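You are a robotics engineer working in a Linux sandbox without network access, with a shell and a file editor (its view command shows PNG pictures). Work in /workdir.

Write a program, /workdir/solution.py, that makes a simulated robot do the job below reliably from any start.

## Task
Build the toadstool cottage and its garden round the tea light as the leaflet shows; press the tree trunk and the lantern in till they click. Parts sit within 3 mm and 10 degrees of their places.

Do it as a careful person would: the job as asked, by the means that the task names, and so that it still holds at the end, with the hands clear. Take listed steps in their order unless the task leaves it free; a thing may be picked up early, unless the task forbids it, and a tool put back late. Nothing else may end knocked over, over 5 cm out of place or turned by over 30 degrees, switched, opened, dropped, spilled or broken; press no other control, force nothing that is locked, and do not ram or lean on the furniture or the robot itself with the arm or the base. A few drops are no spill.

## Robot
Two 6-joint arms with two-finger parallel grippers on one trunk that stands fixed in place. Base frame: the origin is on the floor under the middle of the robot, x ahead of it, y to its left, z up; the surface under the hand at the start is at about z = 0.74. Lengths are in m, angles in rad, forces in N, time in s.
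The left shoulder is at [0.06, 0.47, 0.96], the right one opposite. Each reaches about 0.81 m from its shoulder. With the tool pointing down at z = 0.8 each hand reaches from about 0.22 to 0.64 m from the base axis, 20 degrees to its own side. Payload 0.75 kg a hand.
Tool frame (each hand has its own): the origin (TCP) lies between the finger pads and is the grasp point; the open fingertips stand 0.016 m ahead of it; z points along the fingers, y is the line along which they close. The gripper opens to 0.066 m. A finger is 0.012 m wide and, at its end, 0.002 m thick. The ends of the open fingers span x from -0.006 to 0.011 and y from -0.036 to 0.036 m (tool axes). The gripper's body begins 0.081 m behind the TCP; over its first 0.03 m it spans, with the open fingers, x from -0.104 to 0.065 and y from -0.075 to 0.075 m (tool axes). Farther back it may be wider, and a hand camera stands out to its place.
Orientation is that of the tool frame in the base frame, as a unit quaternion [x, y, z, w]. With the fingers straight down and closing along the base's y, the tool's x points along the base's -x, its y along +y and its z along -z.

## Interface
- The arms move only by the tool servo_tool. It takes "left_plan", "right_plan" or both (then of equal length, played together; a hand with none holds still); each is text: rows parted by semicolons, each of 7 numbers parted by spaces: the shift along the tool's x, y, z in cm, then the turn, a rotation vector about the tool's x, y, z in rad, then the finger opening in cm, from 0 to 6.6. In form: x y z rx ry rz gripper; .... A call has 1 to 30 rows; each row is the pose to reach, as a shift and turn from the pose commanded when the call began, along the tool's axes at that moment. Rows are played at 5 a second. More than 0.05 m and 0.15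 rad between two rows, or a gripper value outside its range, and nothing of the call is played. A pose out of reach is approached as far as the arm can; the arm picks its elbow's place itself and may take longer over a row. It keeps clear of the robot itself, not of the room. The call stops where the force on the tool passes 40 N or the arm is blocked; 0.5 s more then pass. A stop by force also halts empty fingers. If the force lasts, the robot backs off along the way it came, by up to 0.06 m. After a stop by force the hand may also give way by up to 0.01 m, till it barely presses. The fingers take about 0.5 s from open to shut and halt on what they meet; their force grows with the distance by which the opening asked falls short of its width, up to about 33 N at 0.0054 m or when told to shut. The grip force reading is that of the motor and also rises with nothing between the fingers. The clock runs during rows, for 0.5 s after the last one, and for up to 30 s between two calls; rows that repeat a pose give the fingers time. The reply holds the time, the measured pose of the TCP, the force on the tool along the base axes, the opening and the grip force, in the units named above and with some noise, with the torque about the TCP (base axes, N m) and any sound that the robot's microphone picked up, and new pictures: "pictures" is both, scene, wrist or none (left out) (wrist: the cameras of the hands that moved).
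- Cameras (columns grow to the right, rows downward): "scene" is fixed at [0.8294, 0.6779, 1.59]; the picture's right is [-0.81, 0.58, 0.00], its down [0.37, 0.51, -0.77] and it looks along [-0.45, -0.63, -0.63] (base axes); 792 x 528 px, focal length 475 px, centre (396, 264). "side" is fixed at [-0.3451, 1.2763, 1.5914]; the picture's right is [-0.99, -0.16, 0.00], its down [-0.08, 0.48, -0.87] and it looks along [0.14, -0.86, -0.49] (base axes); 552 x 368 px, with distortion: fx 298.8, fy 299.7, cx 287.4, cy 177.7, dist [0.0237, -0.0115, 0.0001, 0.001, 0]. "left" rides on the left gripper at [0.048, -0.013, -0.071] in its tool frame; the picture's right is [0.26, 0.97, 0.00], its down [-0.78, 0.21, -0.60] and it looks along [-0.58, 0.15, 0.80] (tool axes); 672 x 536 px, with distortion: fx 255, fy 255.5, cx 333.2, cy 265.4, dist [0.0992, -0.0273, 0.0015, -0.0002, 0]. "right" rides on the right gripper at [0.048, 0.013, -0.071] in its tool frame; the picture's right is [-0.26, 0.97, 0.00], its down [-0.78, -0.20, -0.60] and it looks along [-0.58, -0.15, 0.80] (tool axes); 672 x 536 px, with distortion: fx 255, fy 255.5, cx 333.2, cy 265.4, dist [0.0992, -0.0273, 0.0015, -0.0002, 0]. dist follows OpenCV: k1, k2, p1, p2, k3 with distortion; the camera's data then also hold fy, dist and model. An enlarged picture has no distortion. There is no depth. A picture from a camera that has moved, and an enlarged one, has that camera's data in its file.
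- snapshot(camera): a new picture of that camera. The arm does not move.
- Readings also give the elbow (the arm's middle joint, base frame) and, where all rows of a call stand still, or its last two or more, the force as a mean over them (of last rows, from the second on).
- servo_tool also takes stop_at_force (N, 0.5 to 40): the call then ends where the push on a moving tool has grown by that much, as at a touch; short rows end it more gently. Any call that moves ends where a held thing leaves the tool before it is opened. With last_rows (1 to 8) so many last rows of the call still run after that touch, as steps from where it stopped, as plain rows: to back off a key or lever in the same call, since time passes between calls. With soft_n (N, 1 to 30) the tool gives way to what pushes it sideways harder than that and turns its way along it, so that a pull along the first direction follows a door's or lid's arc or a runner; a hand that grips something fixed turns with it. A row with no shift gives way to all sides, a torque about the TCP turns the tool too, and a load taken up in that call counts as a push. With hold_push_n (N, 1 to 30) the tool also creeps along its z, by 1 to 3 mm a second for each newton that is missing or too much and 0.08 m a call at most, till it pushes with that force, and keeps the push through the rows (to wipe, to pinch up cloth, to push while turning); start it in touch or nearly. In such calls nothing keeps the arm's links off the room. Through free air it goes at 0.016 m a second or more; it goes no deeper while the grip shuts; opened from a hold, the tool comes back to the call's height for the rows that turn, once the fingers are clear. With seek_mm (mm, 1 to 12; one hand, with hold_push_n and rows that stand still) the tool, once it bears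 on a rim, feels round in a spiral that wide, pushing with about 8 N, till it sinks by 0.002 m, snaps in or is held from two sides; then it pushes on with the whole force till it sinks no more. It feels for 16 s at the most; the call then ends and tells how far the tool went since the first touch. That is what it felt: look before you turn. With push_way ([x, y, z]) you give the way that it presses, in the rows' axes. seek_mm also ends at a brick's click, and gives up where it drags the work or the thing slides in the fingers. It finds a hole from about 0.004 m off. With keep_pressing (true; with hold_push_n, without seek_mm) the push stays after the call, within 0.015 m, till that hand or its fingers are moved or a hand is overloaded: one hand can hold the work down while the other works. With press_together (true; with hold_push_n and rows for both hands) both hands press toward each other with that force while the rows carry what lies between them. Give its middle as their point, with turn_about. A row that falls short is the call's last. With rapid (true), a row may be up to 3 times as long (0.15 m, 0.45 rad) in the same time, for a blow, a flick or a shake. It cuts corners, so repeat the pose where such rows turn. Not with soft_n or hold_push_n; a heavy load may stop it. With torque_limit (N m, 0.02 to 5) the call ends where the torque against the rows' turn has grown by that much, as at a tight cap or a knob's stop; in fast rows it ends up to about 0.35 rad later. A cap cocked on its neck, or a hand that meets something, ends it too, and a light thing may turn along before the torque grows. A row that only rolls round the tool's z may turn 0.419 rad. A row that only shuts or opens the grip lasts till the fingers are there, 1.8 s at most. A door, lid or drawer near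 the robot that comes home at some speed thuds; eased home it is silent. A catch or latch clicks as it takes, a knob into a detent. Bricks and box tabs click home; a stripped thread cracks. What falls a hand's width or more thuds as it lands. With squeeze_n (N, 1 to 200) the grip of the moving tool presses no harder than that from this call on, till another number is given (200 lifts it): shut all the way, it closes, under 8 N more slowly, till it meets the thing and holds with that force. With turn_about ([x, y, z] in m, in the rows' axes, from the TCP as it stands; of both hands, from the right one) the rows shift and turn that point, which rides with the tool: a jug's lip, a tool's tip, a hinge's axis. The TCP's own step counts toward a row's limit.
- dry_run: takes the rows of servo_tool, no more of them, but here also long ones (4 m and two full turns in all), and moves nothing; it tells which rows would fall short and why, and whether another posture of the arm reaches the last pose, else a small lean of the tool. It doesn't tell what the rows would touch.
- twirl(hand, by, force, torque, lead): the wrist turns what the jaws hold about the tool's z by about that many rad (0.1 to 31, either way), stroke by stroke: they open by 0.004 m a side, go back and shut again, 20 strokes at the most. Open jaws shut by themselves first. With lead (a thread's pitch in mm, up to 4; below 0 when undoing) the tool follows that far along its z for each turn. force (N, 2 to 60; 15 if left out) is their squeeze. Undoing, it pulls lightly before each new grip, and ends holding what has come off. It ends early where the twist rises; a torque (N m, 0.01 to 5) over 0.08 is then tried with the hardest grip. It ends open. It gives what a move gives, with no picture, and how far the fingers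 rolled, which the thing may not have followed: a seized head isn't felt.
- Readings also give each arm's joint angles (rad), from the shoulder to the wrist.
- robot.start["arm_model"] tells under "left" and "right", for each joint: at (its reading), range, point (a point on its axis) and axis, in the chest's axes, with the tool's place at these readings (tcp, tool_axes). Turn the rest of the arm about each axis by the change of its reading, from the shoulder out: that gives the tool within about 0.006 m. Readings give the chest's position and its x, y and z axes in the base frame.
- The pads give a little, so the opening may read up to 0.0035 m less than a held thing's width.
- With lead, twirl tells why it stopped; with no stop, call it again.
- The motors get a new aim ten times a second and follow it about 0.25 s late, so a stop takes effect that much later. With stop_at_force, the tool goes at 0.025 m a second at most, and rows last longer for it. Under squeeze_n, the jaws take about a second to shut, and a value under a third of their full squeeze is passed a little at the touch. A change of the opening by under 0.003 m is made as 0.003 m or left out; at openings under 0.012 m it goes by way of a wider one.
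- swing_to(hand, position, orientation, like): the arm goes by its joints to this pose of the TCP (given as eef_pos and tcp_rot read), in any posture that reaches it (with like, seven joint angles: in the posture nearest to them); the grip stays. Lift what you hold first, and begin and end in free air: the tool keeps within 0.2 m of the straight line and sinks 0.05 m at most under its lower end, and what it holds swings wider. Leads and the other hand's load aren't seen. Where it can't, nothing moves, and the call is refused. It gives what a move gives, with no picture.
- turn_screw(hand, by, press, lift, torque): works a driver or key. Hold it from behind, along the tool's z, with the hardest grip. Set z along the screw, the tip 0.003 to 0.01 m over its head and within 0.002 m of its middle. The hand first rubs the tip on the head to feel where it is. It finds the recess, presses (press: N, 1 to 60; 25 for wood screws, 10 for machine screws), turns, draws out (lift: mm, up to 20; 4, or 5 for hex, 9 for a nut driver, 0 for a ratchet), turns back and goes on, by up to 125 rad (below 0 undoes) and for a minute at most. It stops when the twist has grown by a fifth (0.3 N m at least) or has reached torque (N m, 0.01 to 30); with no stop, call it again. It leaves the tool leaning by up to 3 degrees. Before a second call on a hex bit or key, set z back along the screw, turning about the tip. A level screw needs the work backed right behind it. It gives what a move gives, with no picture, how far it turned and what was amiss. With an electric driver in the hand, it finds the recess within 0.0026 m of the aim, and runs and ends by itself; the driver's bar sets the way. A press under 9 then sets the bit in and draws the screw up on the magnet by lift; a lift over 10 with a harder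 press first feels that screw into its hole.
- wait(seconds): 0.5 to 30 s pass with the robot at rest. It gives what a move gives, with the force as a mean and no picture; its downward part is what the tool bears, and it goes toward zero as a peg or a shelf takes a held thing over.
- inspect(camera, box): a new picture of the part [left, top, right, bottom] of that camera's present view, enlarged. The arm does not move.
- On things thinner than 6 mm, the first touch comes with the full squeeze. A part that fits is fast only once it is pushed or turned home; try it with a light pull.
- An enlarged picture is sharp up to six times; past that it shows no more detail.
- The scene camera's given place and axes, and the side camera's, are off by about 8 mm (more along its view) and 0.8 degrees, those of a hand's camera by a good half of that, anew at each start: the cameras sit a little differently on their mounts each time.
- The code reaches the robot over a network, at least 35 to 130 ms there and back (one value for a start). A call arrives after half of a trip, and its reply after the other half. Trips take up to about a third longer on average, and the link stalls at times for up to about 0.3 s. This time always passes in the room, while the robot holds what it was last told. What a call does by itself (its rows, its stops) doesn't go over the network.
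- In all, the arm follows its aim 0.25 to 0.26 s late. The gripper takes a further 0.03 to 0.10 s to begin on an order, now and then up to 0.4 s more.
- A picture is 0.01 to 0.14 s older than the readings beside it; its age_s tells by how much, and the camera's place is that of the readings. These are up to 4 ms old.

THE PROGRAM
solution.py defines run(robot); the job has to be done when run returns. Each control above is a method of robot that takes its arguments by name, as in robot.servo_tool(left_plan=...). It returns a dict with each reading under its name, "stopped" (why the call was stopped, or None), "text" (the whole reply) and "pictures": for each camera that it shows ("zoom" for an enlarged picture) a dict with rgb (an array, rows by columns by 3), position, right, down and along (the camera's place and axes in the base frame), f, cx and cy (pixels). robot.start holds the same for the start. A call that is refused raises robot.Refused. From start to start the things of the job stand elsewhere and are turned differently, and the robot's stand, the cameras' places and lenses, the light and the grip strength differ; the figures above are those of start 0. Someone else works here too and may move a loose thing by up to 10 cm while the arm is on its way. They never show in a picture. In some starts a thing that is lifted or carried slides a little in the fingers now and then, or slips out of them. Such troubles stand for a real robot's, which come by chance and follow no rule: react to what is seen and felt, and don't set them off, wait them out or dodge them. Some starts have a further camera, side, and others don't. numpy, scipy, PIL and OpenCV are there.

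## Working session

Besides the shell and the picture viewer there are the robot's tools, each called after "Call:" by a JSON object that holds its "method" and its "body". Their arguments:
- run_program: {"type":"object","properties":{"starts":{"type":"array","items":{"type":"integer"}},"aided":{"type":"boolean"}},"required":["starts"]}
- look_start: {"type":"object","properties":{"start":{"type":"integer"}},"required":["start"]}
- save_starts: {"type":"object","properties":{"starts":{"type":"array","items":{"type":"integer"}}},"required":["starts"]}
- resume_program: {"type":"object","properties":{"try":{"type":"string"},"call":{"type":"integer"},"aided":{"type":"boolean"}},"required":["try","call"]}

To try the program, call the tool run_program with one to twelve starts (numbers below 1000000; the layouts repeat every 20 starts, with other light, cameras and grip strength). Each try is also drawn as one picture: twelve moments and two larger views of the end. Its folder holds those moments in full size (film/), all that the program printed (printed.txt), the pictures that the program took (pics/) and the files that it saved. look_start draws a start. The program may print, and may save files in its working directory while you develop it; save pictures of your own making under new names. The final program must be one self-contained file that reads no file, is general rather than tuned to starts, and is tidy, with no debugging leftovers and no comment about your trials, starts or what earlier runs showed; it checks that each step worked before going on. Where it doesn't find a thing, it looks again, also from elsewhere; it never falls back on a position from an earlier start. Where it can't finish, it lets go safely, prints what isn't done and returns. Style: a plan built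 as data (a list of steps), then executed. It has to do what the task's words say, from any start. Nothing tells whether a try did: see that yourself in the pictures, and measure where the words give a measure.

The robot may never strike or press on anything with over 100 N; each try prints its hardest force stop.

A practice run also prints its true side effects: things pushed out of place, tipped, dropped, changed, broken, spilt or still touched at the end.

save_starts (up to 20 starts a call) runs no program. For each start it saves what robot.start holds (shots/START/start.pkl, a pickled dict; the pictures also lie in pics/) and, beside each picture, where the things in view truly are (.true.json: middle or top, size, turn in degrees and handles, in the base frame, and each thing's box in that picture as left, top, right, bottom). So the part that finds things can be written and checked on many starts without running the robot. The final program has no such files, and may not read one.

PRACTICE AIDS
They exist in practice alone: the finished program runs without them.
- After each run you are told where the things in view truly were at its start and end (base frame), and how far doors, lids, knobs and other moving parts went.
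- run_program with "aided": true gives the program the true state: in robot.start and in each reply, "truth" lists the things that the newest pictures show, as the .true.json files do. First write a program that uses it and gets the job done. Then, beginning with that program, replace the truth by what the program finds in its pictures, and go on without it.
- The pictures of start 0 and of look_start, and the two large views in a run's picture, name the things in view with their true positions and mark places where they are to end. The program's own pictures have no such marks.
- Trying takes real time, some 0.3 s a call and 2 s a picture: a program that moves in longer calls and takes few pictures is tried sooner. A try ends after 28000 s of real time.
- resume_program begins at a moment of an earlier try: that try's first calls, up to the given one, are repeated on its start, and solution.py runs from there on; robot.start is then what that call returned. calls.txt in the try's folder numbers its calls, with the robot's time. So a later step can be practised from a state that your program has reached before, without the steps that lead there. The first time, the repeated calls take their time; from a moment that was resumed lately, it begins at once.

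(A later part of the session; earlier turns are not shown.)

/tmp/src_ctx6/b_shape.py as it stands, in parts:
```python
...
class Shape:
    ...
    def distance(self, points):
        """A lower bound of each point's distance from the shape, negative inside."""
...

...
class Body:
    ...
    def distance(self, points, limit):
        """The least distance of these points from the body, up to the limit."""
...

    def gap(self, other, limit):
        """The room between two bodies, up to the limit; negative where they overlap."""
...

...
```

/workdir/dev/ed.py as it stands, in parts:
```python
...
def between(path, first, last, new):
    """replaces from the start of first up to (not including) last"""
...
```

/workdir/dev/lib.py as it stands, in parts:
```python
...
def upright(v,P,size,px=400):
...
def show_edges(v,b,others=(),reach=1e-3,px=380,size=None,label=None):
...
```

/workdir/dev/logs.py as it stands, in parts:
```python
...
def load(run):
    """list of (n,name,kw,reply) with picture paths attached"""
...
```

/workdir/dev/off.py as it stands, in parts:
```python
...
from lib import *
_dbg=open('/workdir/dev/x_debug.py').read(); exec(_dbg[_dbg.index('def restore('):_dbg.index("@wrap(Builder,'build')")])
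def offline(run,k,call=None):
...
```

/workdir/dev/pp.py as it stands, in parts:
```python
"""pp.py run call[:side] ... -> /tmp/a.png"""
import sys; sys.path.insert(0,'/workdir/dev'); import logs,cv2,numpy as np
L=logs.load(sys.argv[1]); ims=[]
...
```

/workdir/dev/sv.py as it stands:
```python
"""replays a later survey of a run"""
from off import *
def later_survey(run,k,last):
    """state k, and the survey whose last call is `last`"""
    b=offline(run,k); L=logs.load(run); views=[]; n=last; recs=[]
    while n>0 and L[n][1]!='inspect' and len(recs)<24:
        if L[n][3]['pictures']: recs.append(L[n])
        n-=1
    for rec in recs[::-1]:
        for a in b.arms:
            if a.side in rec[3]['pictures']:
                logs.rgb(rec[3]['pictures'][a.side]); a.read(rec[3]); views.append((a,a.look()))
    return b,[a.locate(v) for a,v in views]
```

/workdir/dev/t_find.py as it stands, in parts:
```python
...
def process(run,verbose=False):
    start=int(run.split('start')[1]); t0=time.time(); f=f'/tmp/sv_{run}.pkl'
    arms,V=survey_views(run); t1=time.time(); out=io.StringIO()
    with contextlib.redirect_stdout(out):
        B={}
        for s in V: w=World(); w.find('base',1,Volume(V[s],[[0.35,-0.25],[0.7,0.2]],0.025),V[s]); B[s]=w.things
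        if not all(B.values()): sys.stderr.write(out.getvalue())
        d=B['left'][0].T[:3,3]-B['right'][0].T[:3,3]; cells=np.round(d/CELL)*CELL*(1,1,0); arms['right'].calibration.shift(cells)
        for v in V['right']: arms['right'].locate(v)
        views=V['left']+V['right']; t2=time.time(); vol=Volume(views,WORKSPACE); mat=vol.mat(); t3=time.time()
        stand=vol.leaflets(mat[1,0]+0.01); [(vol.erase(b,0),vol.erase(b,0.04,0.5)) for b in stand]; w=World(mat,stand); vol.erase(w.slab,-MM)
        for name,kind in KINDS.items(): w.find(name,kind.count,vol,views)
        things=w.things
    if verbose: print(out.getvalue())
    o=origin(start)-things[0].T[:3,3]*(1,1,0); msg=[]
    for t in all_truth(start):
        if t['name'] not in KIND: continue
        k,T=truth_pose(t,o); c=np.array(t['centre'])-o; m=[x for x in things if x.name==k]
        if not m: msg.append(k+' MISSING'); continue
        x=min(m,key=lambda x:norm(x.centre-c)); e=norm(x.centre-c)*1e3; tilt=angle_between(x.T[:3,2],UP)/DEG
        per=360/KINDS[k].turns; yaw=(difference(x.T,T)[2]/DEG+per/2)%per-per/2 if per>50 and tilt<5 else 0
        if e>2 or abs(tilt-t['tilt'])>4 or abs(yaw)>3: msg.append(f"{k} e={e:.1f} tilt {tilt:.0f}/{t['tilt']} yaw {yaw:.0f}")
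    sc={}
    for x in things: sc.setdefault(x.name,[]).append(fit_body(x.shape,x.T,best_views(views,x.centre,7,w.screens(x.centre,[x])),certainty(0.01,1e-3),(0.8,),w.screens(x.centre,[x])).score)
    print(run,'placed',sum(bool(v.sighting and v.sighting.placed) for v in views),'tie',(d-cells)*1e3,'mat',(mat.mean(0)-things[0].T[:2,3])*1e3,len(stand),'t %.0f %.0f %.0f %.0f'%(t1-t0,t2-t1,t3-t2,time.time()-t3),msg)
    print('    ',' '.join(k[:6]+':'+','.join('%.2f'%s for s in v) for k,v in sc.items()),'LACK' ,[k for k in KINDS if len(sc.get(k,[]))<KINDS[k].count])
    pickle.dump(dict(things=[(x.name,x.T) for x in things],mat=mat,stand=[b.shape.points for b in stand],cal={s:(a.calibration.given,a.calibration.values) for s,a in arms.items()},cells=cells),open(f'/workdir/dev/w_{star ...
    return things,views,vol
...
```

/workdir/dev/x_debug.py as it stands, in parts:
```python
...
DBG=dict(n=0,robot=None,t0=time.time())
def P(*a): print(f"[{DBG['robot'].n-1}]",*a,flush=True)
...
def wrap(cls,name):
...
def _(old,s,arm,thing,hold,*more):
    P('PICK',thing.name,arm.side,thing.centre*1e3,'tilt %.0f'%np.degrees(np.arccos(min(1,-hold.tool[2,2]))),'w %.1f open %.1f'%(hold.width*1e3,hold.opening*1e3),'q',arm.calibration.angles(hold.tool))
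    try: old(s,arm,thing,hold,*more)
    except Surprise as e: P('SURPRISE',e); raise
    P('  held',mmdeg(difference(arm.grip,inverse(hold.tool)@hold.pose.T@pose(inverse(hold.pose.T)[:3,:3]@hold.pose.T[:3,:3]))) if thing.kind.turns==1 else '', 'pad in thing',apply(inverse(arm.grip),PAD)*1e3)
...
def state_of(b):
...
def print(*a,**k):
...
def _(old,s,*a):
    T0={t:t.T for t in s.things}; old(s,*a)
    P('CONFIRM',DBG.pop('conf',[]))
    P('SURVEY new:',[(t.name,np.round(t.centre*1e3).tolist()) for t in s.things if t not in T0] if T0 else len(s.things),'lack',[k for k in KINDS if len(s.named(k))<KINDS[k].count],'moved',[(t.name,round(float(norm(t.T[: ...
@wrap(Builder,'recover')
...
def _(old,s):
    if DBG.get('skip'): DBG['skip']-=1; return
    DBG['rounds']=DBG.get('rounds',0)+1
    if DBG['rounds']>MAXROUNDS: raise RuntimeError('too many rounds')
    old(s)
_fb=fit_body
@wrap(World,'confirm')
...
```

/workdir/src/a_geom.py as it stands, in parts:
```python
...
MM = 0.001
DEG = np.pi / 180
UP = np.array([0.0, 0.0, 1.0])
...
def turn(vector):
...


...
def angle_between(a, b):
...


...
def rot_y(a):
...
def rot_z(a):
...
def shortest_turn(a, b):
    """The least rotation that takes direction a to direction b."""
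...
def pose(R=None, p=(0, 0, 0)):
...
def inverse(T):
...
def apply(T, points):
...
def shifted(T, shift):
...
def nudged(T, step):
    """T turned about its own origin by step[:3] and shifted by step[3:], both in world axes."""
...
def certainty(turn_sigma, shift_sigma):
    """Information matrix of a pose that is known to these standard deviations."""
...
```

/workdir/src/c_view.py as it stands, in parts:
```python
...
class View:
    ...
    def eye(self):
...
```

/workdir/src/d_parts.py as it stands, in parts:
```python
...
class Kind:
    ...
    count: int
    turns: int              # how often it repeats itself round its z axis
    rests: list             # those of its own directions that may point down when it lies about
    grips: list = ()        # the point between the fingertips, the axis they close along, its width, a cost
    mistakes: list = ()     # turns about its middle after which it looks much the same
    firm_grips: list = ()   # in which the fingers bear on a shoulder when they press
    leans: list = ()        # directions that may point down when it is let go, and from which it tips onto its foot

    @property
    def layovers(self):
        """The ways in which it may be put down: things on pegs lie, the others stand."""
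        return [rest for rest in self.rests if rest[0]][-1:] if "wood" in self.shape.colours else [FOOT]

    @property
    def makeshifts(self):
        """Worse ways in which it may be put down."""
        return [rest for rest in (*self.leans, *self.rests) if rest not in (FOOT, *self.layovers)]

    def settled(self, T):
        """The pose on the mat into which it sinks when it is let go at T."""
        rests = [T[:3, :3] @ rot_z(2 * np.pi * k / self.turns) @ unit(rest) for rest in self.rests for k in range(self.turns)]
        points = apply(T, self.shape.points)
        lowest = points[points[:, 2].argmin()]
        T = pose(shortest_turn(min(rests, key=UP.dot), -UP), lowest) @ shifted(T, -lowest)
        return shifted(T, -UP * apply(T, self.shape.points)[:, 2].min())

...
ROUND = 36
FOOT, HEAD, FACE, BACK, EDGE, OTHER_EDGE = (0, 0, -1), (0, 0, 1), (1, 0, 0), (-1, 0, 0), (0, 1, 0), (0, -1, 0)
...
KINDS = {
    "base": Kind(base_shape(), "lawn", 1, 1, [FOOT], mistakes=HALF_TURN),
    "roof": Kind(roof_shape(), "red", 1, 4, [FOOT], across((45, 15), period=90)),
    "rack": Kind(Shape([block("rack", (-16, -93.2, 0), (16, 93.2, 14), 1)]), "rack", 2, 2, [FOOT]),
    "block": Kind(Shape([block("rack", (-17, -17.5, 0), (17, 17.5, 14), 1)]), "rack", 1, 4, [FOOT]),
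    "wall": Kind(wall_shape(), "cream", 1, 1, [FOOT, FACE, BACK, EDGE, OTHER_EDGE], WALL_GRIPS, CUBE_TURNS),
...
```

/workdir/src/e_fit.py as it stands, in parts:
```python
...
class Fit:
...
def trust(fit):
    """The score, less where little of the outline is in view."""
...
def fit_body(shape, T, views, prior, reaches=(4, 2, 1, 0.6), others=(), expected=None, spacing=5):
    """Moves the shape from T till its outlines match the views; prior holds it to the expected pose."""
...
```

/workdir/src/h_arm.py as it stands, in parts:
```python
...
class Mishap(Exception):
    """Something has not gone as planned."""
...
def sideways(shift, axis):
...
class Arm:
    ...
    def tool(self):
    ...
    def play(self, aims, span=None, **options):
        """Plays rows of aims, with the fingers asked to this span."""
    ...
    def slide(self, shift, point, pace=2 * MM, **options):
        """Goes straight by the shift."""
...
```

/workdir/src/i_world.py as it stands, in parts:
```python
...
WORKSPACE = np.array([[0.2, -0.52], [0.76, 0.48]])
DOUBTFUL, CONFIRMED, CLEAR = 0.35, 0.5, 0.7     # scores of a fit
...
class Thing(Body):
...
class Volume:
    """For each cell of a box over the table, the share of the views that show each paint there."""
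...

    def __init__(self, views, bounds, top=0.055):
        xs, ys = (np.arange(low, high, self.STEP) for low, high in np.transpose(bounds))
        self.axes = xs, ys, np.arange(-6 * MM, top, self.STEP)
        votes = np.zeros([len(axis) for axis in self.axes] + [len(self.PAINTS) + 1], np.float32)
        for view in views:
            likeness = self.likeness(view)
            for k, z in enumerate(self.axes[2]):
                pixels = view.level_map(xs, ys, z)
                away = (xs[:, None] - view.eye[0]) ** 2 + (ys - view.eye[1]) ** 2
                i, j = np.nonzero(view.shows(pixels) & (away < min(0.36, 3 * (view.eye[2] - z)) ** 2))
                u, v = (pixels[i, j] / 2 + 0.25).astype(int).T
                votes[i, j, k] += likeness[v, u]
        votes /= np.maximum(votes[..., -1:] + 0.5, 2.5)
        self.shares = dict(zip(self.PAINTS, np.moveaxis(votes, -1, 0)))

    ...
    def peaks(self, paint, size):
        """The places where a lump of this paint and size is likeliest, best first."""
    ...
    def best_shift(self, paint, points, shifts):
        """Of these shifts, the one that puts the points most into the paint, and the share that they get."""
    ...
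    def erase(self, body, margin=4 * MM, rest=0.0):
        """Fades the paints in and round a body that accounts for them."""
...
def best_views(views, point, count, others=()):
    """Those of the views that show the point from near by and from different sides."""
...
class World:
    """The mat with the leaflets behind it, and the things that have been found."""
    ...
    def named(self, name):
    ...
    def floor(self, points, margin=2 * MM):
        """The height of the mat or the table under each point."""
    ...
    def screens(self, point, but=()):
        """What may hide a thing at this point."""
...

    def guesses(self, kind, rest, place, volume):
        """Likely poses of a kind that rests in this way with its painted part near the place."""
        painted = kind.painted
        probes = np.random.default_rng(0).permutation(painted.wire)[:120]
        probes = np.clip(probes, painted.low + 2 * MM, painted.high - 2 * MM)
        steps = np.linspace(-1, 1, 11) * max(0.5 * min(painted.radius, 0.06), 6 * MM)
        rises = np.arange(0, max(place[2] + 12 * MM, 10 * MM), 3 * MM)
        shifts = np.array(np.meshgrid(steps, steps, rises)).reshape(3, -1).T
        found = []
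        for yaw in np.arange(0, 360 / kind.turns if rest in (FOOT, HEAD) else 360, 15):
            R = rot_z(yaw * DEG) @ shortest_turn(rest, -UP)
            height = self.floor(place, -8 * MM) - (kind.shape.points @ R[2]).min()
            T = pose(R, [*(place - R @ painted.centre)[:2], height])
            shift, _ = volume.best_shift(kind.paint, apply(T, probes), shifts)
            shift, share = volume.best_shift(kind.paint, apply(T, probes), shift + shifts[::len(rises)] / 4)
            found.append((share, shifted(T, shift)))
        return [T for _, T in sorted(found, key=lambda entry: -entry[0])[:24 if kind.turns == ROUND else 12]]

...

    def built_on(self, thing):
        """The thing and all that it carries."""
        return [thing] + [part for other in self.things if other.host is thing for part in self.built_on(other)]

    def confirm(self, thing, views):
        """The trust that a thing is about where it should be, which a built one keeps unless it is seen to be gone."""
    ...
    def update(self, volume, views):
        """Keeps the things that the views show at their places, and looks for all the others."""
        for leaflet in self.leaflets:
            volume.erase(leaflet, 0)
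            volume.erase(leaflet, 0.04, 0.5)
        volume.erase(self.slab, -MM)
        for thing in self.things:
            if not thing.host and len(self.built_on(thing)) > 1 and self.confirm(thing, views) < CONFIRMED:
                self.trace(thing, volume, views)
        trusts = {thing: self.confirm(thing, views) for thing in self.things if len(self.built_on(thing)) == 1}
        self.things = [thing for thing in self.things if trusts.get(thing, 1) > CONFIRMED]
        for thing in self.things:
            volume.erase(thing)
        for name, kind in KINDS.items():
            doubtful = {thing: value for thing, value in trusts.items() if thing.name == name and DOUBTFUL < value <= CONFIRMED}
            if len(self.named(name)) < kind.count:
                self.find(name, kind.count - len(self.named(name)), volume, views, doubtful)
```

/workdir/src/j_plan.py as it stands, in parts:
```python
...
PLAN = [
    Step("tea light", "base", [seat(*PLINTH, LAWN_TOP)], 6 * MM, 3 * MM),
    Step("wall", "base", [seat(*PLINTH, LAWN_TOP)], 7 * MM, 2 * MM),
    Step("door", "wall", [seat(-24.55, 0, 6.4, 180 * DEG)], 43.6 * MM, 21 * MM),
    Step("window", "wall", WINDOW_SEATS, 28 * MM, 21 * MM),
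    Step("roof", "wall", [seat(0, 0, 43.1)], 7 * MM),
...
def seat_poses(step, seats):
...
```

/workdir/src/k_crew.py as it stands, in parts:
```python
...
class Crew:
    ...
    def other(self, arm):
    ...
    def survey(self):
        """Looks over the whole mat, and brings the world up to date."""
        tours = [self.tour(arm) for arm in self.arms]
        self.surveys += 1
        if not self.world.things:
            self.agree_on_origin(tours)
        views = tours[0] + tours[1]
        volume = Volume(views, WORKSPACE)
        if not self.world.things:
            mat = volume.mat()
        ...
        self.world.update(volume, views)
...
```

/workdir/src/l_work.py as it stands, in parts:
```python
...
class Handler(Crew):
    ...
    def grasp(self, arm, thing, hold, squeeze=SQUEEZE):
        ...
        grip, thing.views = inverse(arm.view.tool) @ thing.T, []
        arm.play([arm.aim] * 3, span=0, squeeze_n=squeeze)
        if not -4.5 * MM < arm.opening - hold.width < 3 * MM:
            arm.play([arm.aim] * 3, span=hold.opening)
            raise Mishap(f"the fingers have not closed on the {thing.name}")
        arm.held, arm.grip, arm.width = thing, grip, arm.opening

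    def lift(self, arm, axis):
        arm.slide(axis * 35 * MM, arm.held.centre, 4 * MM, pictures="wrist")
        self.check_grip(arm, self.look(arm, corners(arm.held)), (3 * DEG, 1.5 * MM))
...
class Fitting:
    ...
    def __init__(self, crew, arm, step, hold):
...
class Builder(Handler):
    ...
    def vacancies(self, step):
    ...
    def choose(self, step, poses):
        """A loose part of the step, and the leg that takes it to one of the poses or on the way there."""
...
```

View /tmp/a.png

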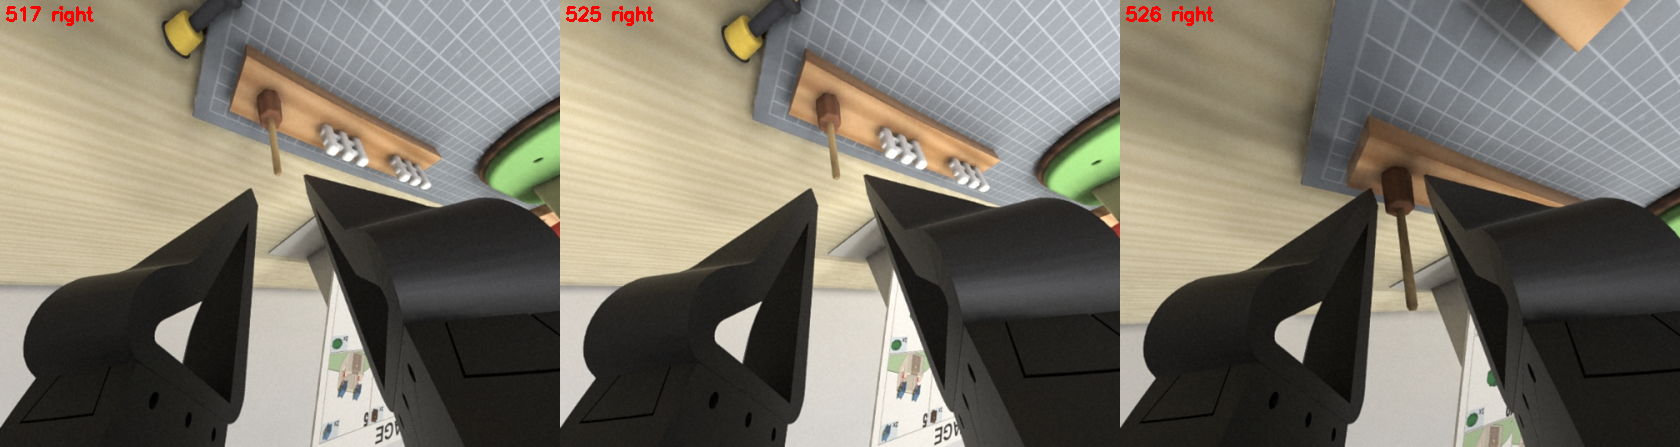

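```bash
cd /workdir && cat > /tmp/e.py <<'E'
import sys; sys.path.insert(0,'/workdir/dev'); from ed import *
sub('src/l_work.py','''        arm.play([arm.aim] * 3, span=0, squeeze_n=squeeze)
        if not -4.5 * MM < arm.opening - hold.width < 3 * MM:
            arm.play([arm.aim] * 3, span=hold.opening)
            raise Mishap(f"the fingers have not closed on the {thing.name}")
''','''        try:
            arm.play([arm.aim] * 3, span=0, squeeze_n=squeeze)
            if not -4.5 * MM < arm.opening - hold.width < 3 * MM:
                raise Mishap(f"the fingers have not closed on the {thing.name}")
        except Mishap:
            arm.play([arm.aim] * 3, span=hold.opening)
            raise
''')
sub('src/d_parts.py','''    def settled(self, T):''','''    @property
    def tilts(self):
        """Directions of its own, any of which may point down when it has fallen against something."""
        counts = {polar: max(round(12 * np.sin(polar) / self.turns), 1) for polar in np.arange(20, 180, 22) * DEG}
        return [tuple(rot_z(2 * np.pi * k / count / self.turns) @ rot_y(polar) @ FOOT) for polar, count in counts.items() for k in range(count)]

    def settled(self, T):''')
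between('src/i_world.py','    def guesses(','    def built_on(','''    def guesses(self, kind, rests, place, volume):
        """Likely poses of a kind that rests in one of these ways with its painted part near the place."""
        painted = kind.painted
        probes = np.random.default_rng(0).permutation(painted.wire)[:120]
        probes = np.clip(probes, painted.low + 2 * MM, painted.high - 2 * MM)
        steps = np.linspace(-1, 1, 11) * max(0.5 * min(painted.radius, 0.06), 6 * MM)
        rises = np.arange(0, max(place[2] + 12 * MM, 10 * MM), 3 * MM)[-18:]
        shifts = np.array(np.meshgrid(steps, steps, rises)).reshape(3, -1).T
        found = []
        for rest in rests:
            for yaw in np.arange(0, 360 / kind.turns if rest in (FOOT, HEAD) else 360, 15):
                R = rot_z(yaw * DEG) @ shortest_turn(rest, -UP)
                height = self.floor(place, -8 * MM) - (kind.shape.points @ R[2]).min()
                T = pose(R, [*(place - R @ painted.centre)[:2], height])
                shift, _ = volume.best_shift(kind.paint, apply(T, probes), shifts)
                shift, share = volume.best_shift(kind.paint, apply(T, probes), shift + shifts[::len(rises)] * (1, 1, 0) / 4)
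                found.append((share, shifted(T, shift)))
        return [T for _, T in sorted(found, key=lambda entry: -entry[0])[:160 if rests[1:] else 24 if kind.turns == ROUND else 12]]

    def recognise(self, kind, rests, place, volume, views):
        """The best fit of a kind whose painted part lies about at this place; the lists of rests are tried in turn."""
        shape, others = kind.shape, self.screens(place)
        views, prior = best_views(views, place, 7, others), certainty(12 * DEG, 6 * MM)
        best, spacing = Fit(np.eye(4), prior, 0.0, 0), 5 + 3 * (shape.radius > 0.04)

        def refined(T):
            return fit_body(shape, T, views, prior, (4, 2.5, 1.5, 0.8), others, spacing=spacing)

        for some in rests if len(views) > 1 else ():
            rough = [fit_body(shape, T, views[:4], prior, (7, 4, 2), others, spacing=1.5 * spacing)
                     for T in self.guesses(kind, some, place, volume)]
            best = max([best] + [refined(fit.T) for fit in sorted(rough, key=trust)[-3 - len(rough) // 25:]], key=trust)
            if trust(best) > 0.65:
                break
        middle, random = pose(p=shape.centre), np.random.default_rng(0)
        for _ in range(2 if trust(best) > 0.6 * DOUBTFUL else 0):
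            best = max([best] + [refined(best.T @ middle @ pose(R) @ inverse(middle)) for R in kind.mistakes], key=evidence)
            if trust(best) > 0.62:
                break
            for step in random.normal(size=(12, 6)) * np.repeat([0.12, 3 * MM + 0.03 * shape.radius], 3):
                best = max(best, refined(nudged(best.T @ middle, step) @ inverse(middle)), key=trust)
        return best

    def find(self, name, count, volume, views, doubtful=(), fallen=False):
        """Looks for so many more things of a kind, and takes the likeliest into the world; doubtful ones compete by their trust."""
        kind, found = KINDS[name], dict(doubtful)
        size, rests = kind.painted.high - kind.painted.low, [[rest] for rest in kind.rests] + [kind.tilts] * bool(fallen and kind.grips)
        for place in volume.peaks(kind.paint, size)[:count + 3]:
            place[2] = max(place[2], self.floor(place) + 0.35 * size.min())
            if any(body.distance(place[None], 1) < 2 * MM for body in [*self.things, *found] if body not in doubtful):
                continue
            fit = self.recognise(kind, rests, place, volume, views)
            thing = Thing(name, fit.T)
            rivals = [other for other in found if other.gap(thing, MM) < 0]
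            sunk = any(body.distance(apply(fit.T, kind.painted.wire), 1) < -4 * MM for body in self.things)
            if trust(fit) > max([DOUBTFUL] + [found[other] for other in rivals]) and not sunk:
                found = {other: value for other, value in found.items() if other not in rivals} | {thing: trust(fit)}
            if sum(value > CONFIRMED for value in found.values()) >= count:
                break
        things = sorted(found, key=found.get)[::-1][:count]
        self.things = self.things + things
        for thing in things:
            thing.views = best_views(views, thing.centre, 4, self.screens(thing.centre, [thing]))
            volume.erase(thing)

''')
between('src/i_world.py','        trusts = {thing: self.confirm(thing, views) for thing in self.things if len',None,'''        fallen = bool(self.things)
        for sparing in (True, False):       # a built part may be hidden by a loose one that has yet to be found
            trusts = {thing: self.confirm(thing, views) for thing in self.things if len(self.built_on(thing)) == 1}
            unsure = [thing for thing, value in trusts.items() if value <= CONFIRMED]
            spared = [thing for thing in unsure if thing.host and sparing]
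            for thing in self.things:
                if thing not in unsure:
                    volume.erase(thing)
            self.things = [thing for thing in self.things if thing not in unsure or thing in spared]
            for name, kind in KINDS.items():
                doubtful = {thing: trusts[thing] for thing in unsure if thing.name == name and thing not in spared and trusts[thing] > DOUBTFUL}
                if len(self.named(name)) < kind.count:
                    self.find(name, kind.count - len(self.named(name)), volume, views, doubtful, fallen)
            if not spared:
                break
''')
sub('src/k_crew.py','volume = Volume(views, WORKSPACE)','volume = Volume(views, WORKSPACE, 0.125 if self.world.things else 0.055)')
sub('src/i_world.py','def __init__(self, views, bounds, top=0.055):','def __init__(self, views, bounds, top):')
E
dev/py /tmp/e.py; sed -i 's/Volume(views,WORKSPACE)/Volume(views,WORKSPACE,0.055)/' dev/*.py
cat > dev/t_fall.py <<'E'
"""t_fall.py run k last : update from the survey that ends at call last, starting from state k"""
from sv import *
run,k,last=sys.argv[1],int(sys.argv[2]),int(sys.argv[3])
b,views=later_survey(run,k,last); W=b.world
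old=World.recognise
def rec(s,kind,rests,place,*a):
    t=time.time(); f=old(s,kind,rests,place,*a); print('  rec',[n for n in KINDS if KINDS[n] is kind],place*1e3,'%.2f/%d'%(f.score,f.count),apply(f.T,kind.shape.centre)*1e3,'tilt %.0f'%(angle_between(f.T[:3,2],UP)/DEG),'%.0fs'%(time.time()-t),flush=True); return f
World.recognise=rec
t=time.time(); vol=Volume(views,WORKSPACE,0.125); print('volume',time.time()-t); before=list(W.things); W.update(vol,views); print('all',time.time()-t)
print('lack',[k for k in KINDS if len(W.named(k))<KINDS[k].count],'built',[t.name for t in W.things if t.host])
ims=[]
for t in W.things:
    if t not in before:
        o=W.screens(t.centre,[t]); print('new',t.name,t.centre*1e3); ims+=[show_edges(v,t,o,px=300,size=max(t.shape.radius*2.6,0.06),label=t.name) for v in best_views(views,t.centre,4,o)]
if len(sys.argv)>4:
    p=np.array(eval(sys.argv[4]))*MM; ims+=[upright(v,p,0.12,300).rgb[:,:,::-1] for v in best_views(views,p,8)]
if ims: ims+=[ims[0]*0]*(-len(ims)%4); cv2.imwrite('/tmp/a.png',np.vstack([np.hstack(ims[i:i+4]) for i in range(0,len(ims),4)]))
pickle.dump([(t.name,t.T,W.things.index(t.host) if t.host else None,t.seat) for t in W.things],open('/tmp/w_fall.pkl','wb'))
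E
dev/py dev/t_fall.py 026_start51 5 351
```

```text
volume 5.4941246509552
  rec ['roof'] [ 464. -121.   63.] 0.85/274 [ 460.42 -123.43   68.87] tilt 41 6s
all 17.777374744415283
lack [] built ['tea light', 'wall', 'door', 'window', 'window']
new roof [ 460.46 -123.43   68.84]
```

View /tmp/a.png

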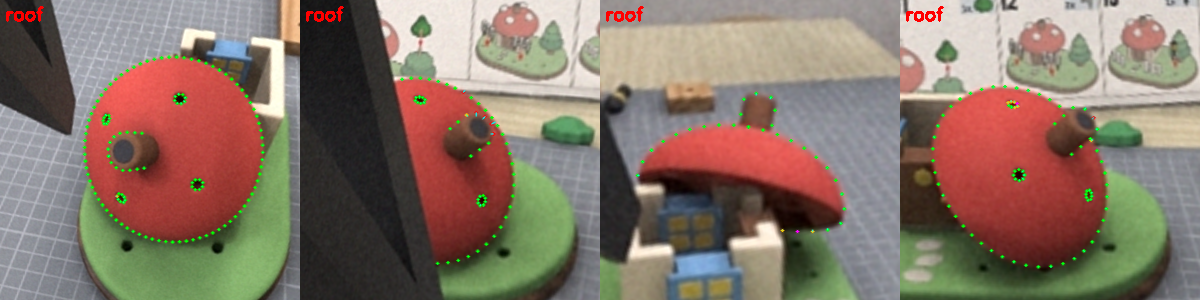

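```bash
cd /workdir && cat > dev/t_fallplan.py <<'E'
from off import *
run,k,part=sys.argv[1],int(sys.argv[2]),sys.argv[3]
b=offline(run,k); W=b.world; st=pickle.load(open('/tmp/w_fall.pkl','rb')); W.things=[Thing(n,T) for n,T,_,_ in st]
for t,(_,_,h,seat) in zip(W.things,st): t.host=None if h is None else W.things[h]; t.seat=seat
step=[s for s in PLAN if s.part==part][0]; t=time.time(); p,leg=b.choose(step,seat_poses(step,b.vacancies(step)))
print(leg.arm.side,leg.cost,[(h.pose.final,h.pose.axis,'tilt %.0f'%np.degrees(np.arccos(-h.tool[2,2])),h.width,h.opening) for h in leg.holds],time.time()-t)
E
dev/py dev/t_fallplan.py 026_start51 5 roof; for r in 024 025 026; do grep -h -B3 "held thing left" runs/${r}_start*/printed.txt | grep TEXT | cut -c1-60; done; cat dev/x_log.py dev/mk.py
```

```text
right 0.20766411598911222 [(False, array([0., 0., 1.]), 'tilt 19', np.float64(0.015), np.float64(0.026)), (True, array([-0.01, -0.01,  1.  ]), 'tilt 23', np.float64(0.015), np.float64(0.026))] 0.09035420417785645
[812]   TEXT ['stopped in row 4 (right hand): the held thing
[867]   TEXT ['stopped in row 5 (left hand): the held thing 
[922]   TEXT ['stopped in row 3 (right hand): the held thing
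[982]   TEXT ['stopped in row 3 (right hand): the held thing
[1036]   TEXT ['stopped in row 5 (right hand): the held thin
[1091]   TEXT ['stopped in row 4 (right hand): the held thin
[905]   TEXT ['stopped in row 5 (right hand): the held thing
[964]   TEXT ['stopped in row 4 (right hand): the held thing
[1038]   TEXT ['stopped in row 5 (right hand): the held thin
[1096]   TEXT ['stopped in row 3 (right hand): the held thin
[1154]   TEXT ['stopped in row 4 (right hand): the held thin
[1211]   TEXT ['heard: snap', 'stopped in row 4 (right hand)
[1263]   TEXT ['stopped in row 4 (right hand): the held thin
[522]   TEXT ['stopped in row 12 (right hand): the held thin
[765]   TEXT ['stopped in row 24 (left hand): the held thing
[322]   TEXT ['stopped in row 4 (right hand): the held thing
[1411]   TEXT ['stopped in row 4 (right hand): the held thin
[427]   TEXT ['heard: thud', 'stopped in row 4 (left hand): 
[899]   TEXT ['heard: thud', 'stopped in row 10 (left hand):

import pickle, time
class Logged:
    def __init__(s,robot):
        s.robot=robot; s.start=robot.start; s.Refused=robot.Refused; s.f=open('log.pkl','wb'); s.n=0; s.put('start',{},robot.start,0)
    def put(s,name,kw,r,dt):
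        d={k:v for k,v in r.items() if k!='pictures'}
        d['pictures']={c:{a:b for a,b in p.items() if a!='rgb'} for c,p in (r.get('pictures') or {}).items()}
        for p in (r.get('pictures') or {}).values(): p['call']=s.n
        pickle.dump((s.n,name,kw,d,dt),s.f); s.f.flush(); s.last_move=s.n if 'left_opening' in r else s.last_move; s.n+=1
    def __getattr__(s,name):
        def call(**kw):
            t=time.time(); r=getattr(s.robot,name)(**kw); s.put(name,kw,r,time.time()-t); return r
        return call
def note(robot,tag,**data):
    with open('notes.pkl','ab') as f: pickle.dump((robot.n-1,tag,data),f)
np.set_printoptions(precision=2,suppress=True,linewidth=200)
import glob,sys
src=''.join(open(f).read() for f in sorted(glob.glob('/workdir/src/*.py')))
if len(sys.argv)>1: src+=open('/workdir/dev/x_log.py').read()+''.join(open(f).read() for f in sys.argv[1:])
open('/workdir/solution.py','w').write(src); compile(src,'s','exec'); print(len(src.splitlines()),'lines')
```

```bash
cd /workdir && cat > dev/x_drop.py <<'E'

DROP=dict(rng=None,armed=False,stuck=0,built=-1)
MAXROUNDS=40
@wrap(Builder,'build')
def _(old,s,step):
    if DROP['rng'] is None: DROP['rng']=np.random.default_rng(int(abs(s.world.things[0].T[0,3])*1e7))
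    k=sum(bool(t.host) for t in s.world.things)
    if DROP.get('k')!=k: DROP['k']=k; DROP['armed']=DROP['rng'].random()<(0.3 if step.part=='spot' else 0.55)
    DROP['step']=step
    old(s,step)
@wrap(Fitting,'enter')
def _(old,s):
    if DROP['armed']:
        DROP['armed']=False; a=s.arm; r=DROP['rng']
        a.slide(s.axis*r.uniform(0,0.02)+sideways(r.normal(size=3),s.axis)*0.003,s.foot,4*MM)
        a.play([a.aim]*3,span=s.hold.opening); a.held=None; P('DROPPED',s.part.name); a.slide(s.axis*0.025,s.foot,4*MM)
        raise Mishap('DROP '+s.part.name)
    old(s)
@wrap(Crew,'survey')
def _(old,s):
    k=sum(bool(t.host) for t in s.world.things); DROP['stuck']=DROP['stuck']+1 if k<=DROP['built'] else 0; DROP['built']=k
    if DROP['stuck']>3 and 'step' in DROP:
        st=DROP['step']; P('GIVEN UP',st.part); DROP['stuck']=0
        PLAN[:]=[x for x in PLAN if x is not st and x.host!=st.part and not (st.part=='wall' and x.part=='spot')]
    n=DBG['robot'].n; pickle.dump(state_of(s),open(f'state{100+DBG.get("rounds",0)}.pkl','wb')); old(s); P('SURVEYED state',99+DBG['rounds'])
E
cat > /tmp/e.py <<'E'
import sys; sys.path.insert(0,'/workdir/dev'); from ed import *
sub('dev/x_debug.py',"[(t.name,np.round(t.centre*1e3).tolist()) for t in s.things if t not in T0] if T0","[(t.name,np.round(t.centre*1e3).tolist(),round(angle_between(t.T[:3,2],UP)/DEG)) for t in s.things if t not in T0] if T0")
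sub('dev/x_debug.py',"    if DBG['rounds']>MAXROUNDS: raise RuntimeError('too many rounds')\n","    if DBG['rounds']>MAXROUNDS: raise RuntimeError('too many rounds')\n    pickle.dump(state_of(s),open(f'state{99+DBG[\"rounds\"]}.pkl','wb'))\n")
sub('dev/x_drop.py',"""    n=DBG['robot'].n; pickle.dump(state_of(s),open(f'state{100+DBG.get("rounds",0)}.pkl','wb')); old(s); P('SURVEYED state',99+DBG['rounds'])""","    old(s)")
sub('dev/x_debug.py',"P('SURVEY new:',","P('SURVEY',99+DBG['rounds'],'new:',")
E
dev/py /tmp/e.py; echo "UNTIL=99" > /tmp/res.py; dev/py dev/mk.py dev/x_debug.py dev/x_drop.py /tmp/res.py; cat dev/rep.py
```

```text
2604 lines
# rep.py RUN : short report of every start of a run
import sys,glob,re
for d in sorted(glob.glob(f'/workdir/runs/{sys.argv[1]}_start*'),key=lambda d:int(d.split('start')[1])):
    t=open(d+'/printed.txt').read().splitlines(); out=[]; cur=''
    for l in t:
        if '=====' in l: cur=l.split('=====')[1].split('real')[0].strip(); at=l.split()[0]
        elif re.search(r'^(Once more|Looking anew|Not done|The cottage)|Error|UNDONE|SURPRISE',l): out.append(f'   {at if cur else ""} {cur}: {l[:130]}')
        elif "lack [" in l and "lack []" not in l: out.append('   '+l[:160])
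    n=sum('SEATED' in l for l in t); end=[l for l in t if 'END real' in l]
    print(d.split('/')[-1],'seated',n,end[-1] if end else ''); 
    prev=None
    for o in out:
        key=re.sub(r'\[\d+\]','',o)
        if key!=prev: print(o)
        else: print('      again')
        prev=key
```

Call:
{"method": "run_program", "body": {"starts": [61,62,64,68,70,73,74,77,76,71,66,67]}}

```text
start 61: the program ran to its end; ended at 3430 s after 1358 calls; force stops 0; side effects: none; picture: runs/027_start61/film.png
truly, at the start (base frame, m): electric tea light middle [0.338, -0.346, 0.764], turned 101.0 degrees; cottage wall middle [0.439, 0.088, 0.774], turned -46.0 degrees; brown door panel middle [0.315, -0.272, 0.767], turned -131.0 degrees; blue window panel middle [0.612, 0.102, 0.747], turned 93.0 degrees; blue window panel middle [0.272, 0.038, 0.759], turned 113.0 degrees; red toadstool roof middle [0.45, -0.285, 0.774], turned -78.0 degrees; white roof spot middle [0.335, 0.202, 0.759], turned 109.0 degrees; white roof spot middle [0.311, 0.246, 0.75], turned -59.0 degrees; white roof spot middle [0.338, 0.074, 0.759], turned 131.0 degrees; white roof spot middle [0.387, -0.007, 0.759], turned 114.0 degrees; large tree tier middle [0.47, 0.224, 0.757], turned 100.0 degrees; medium tree tier middle [0.477, -0.45, 0.753], turned 117.0 degrees; small tree tier middle [0.45, 0.155, 0.761], turned -90.0 degrees; white fence middle [0.545, -0.265, 0.771], turned -90.0 degrees; white fence middle [0.545, -0.34, 0.771], turned -90.0 degrees; tree trunk middle [0.545, -0.4, 0.788], turned -90.0 degrees
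truly, at the end (base frame, m): cottage wall middle [0.488, -0.076, 0.794], turned -90.0 degrees; brown door panel middle [0.464, -0.076, 0.794], turned -91.0 degrees; blue window panel middle [0.488, -0.052, 0.801], turned -180.0 degrees; blue window panel middle [0.488, -0.101, 0.801], turned 0.0 degrees; red toadstool roof middle [0.488, -0.077, 0.837], turned -90.0 degrees; white roof spot middle [0.461, -0.077, 0.837], turned -77.0 degrees; white roof spot middle [0.487, -0.05, 0.837], turned 73.0 degrees; white roof spot middle [0.515, -0.077, 0.837], turned 131.0 degrees; large tree tier middle [0.496, -0.153, 0.797], turned 110.0 degrees; medium tree tier middle [0.496, -0.153, 0.813], turned -90.0 degrees; small tree tier middle [0.496, -0.153, 0.833], turned -129.0 degrees; white fence middle [0.442, -0.038, 0.777], turned -118.0 degrees; white fence middle [0.434, -0.118, 0.777], turned 90.0 degrees; tree trunk middle [0.496, -0.154, 0.795], turned -39.0 degrees; garden lantern middle [0.45, -0.162, 0.787], turned 162.0 degrees; pink mailer right inner wall middle [0.395, 0.576, 0.741], turned to 0.0 degrees (shut 90.0, open 0.0)
truly, parts that move: pink mailer right inner wall turns from 90 (shut) to 0 (open) degrees: 0 at the start, 0 to 0 on the way, 0 at the end
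 lag [-3.63 17.89 14.2  15.73 -2.75  6.79]
[1324]   TEXT ['heard: snap'] {'heard': 'snap'}
[1324]   press [  0.16   0.06 -11.27] F [1.82 2.24 8.78] M [-0.13 -0.07 -0.05] moved [-0.    0.42 -0.76] lag [-3.32 22.26 16.62 20.67 -1.46  7.06]
[1327]   slide right [-0.22 -0.04 25.  ] short [1.17 2.32 4.96] F [ 1.07  1.12 -2.66]
[1330]   m319 lantern s=0.91 n=355 d(  0.2  -0.3   0.1)mm ( -0.3   0.9   0.0)deg doubt 0.14
[1330]     height 0.1 aside 0.24 turn 1.0
[1330] SEATED lantern d(  0.1  -0.2   0.1)mm ( -0.2   0.9  -0.0)deg
[1334]   look left NO GRID
[1358] CONFIRM ['tea light 0.00/0 0.0', 'door 0.43/18 0.3', 'window 0.56/22 0.3', 'window 0.00/0 0.0', 'spot 0.69/82 1.1', 'spot 0.68/85 1.0', 'spot 0.68/78 0.9', 'spot 0.73/90 1.1', 'large tier 0.00/0 0.0', 'medium tier 0.00/0 0.0', 'small tier 0.71/164 0.5', 'fence 0.46/144 0.6', 'fence 0.66/133 1.4', 'lantern 0.72/200 0.2']
[1358] SURVEY 111 new: [] lack [] moved [('block', 1.5)]
The cottage and its garden are built.
[1358] END real 5017
                                                                                                                                                                                                                                                                                                                                                                                                                                                                                                                                                                                                                                                                                                                                                                                                                                                                                                                                                                                                                                                                                                                                                                                                                                                                                                                                                                                                                                                          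                                                                                                  .

start 62: the program ran to its end; ended at 4458 s after 1582 calls; force stops 0; side effects: none; picture: runs/027_start62/film.png
truly, at the start (base frame, m): electric tea light middle [0.484, 0.337, 0.764], turned -1.0 degrees; cottage wall middle [0.381, 0.283, 0.774], turned 148.0 degrees; brown door panel middle [0.5, -0.311, 0.767], turned 88.0 degrees; blue window panel middle [0.536, 0.206, 0.759], turned -168.0 degrees; blue window panel middle [0.431, -0.172, 0.759], turned -132.0 degrees; red toadstool roof middle [0.435, -0.076, 0.774], turned 21.0 degrees; white roof spot middle [0.506, 0.267, 0.759], turned -141.0 degrees; white roof spot middle [0.592, 0.161, 0.759], turned -101.0 degrees; white roof spot middle [0.62, 0.328, 0.759], turned -179.0 degrees; white roof spot middle [0.417, 0.02, 0.759], turned -107.0 degrees; large tree tier middle [0.404, 0.2, 0.757], turned 85.0 degrees; medium tree tier middle [0.443, -0.348, 0.754], turned 179.0 degrees; small tree tier middle [0.55, 0.255, 0.761], turned -90.0 degrees; white fence middle [0.645, -0.165, 0.771], turned -90.0 degrees; white fence middle [0.645, -0.24, 0.771], turned -90.0 degrees; tree trunk middle [0.645, -0.3, 0.788], turned -90.0 degrees
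truly, at the end (base frame, m): cottage wall middle [0.603, 0.035, 0.794], turned -93.0 degrees; brown door panel middle [0.58, 0.036, 0.794], turned -93.0 degrees; blue window panel middle [0.605, 0.06, 0.801], turned 177.0 degrees; red toadstool roof middle [0.593, 0.036, 0.84], turned -1.0 degrees; white roof spot middle [0.594, 0.063, 0.84], turned -169.0 degrees; white roof spot middle [0.593, 0.009, 0.84], turned 76.0 degrees; white roof spot middle [0.567, 0.037, 0.836], turned 159.0 degrees; white roof spot middle [0.636, 0.113, 0.755], turned -95.0 degrees; large tree tier middle [0.607, -0.044, 0.797], turned 148.0 degrees; medium tree tier middle [0.607, -0.044, 0.813], turned -53.0 degrees; small tree tier middle [0.607, -0.044, 0.833], turned -172.0 degrees; white fence middle [0.546, -0.005, 0.777], turned -92.0 degrees; white fence middle [0.558, 0.003, 0.772], turned -84.0 degrees; tree trunk middle [0.607, -0.044, 0.795], turned -99.0 degrees; garden lantern middle [0.56, -0.05, 0.787], turned -168.0 degrees
[1547]   press [  0.19   0.07 -31.  ] F [ 0.1   0.46 29.61] M [ 0.08 -0.3   0.01] moved [-0.   0.  -0.1] lag [ -3.57  84.5   28.61  38.72  20.61 -12.73]
[1550]   slide right [ 0.11  0.18 25.  ] short [ 2.6   3.18 21.05] F [ 1.27  1.01 -2.9 ]
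[1553]   m304 lantern s=0.91 n=527 d( -0.1  -0.0   0.2)mm ( -0.2   0.5  -0.0)deg doubt 0.11
[1553]     height 0.5 aside 0.10 turn 1.0
[1553] SEATED lantern d( -0.0  -0.1   0.5)mm ( -0.4   0.9   0.0)deg
[1582] CONFIRM ['tea light 0.00/0 0.0', 'door 0.36/133 1.4', 'window 0.00/0 0.0', 'roof 0.80/420 5.8', 'large tier 0.00/0 0.0', 'medium tier 0.00/0 0.0', 'small tier 0.78/157 1.5', 'fence 0.56/187 0.7', 'spot 0.00/0 0.0', 'spot 0.00/0 0.0', 'lantern 0.75/195 1.2']
[1582] SURVEY 121 new: [('spot', [608.0, 62.0, 91.0], 33), ('spot', [607.0, 8.0, 91.0], 32)] lack ['window'] moved [('trunk', 1.6), ('large tier', 1.6), ('medium tier', 1.7), ('small tier', 1.8), ('lantern', 1.8), ('fence', 1.6)]
The cottage and its garden are built.
[1582] END real 8829
                                                                                                                                                                                                                                                                                                                                                                                                                                                                                                                                                                                                                                                                                                                                                                                                                                                                                                                                                                                                                                                                                                                                                                                                                                                                                                                                                                                                                                                                                                                                                            .

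start 64: the program ran to its end; ended at 5584 s after 1971 calls; force stops 0; side effects: none; picture: runs/027_start64/film.png
truly, at the start (base frame, m): electric tea light middle [0.344, 0.141, 0.764], turned 42.0 degrees; cottage wall middle [0.656, 0.362, 0.771], turned -18.0 degrees; brown door panel middle [0.35, 0.336, 0.767], turned 55.0 degrees; blue window panel middle [0.316, 0.202, 0.759], turned 149.0 degrees; blue window panel middle [0.395, 0.018, 0.759], turned 164.0 degrees; red toadstool roof middle [0.436, -0.287, 0.774], turned 85.0 degrees; white roof spot middle [0.42, 0.264, 0.759], turned -147.0 degrees; white roof spot middle [0.631, 0.115, 0.759], turned 146.0 degrees; white roof spot middle [0.313, 0.29, 0.75], turned -34.0 degrees; white roof spot middle [0.64, 0.183, 0.75], turned 59.0 degrees; large tree tier middle [0.408, 0.187, 0.757], turned 8.0 degrees; medium tree tier middle [0.342, 0.008, 0.756], turned 51.0 degrees; small tree tier middle [0.5, 0.305, 0.761], turned -90.0 degrees; white fence middle [0.595, -0.115, 0.771], turned -90.0 degrees; white fence middle [0.595, -0.19, 0.771], turned -90.0 degrees; tree trunk middle [0.595, -0.25, 0.788], turned -90.0 degrees
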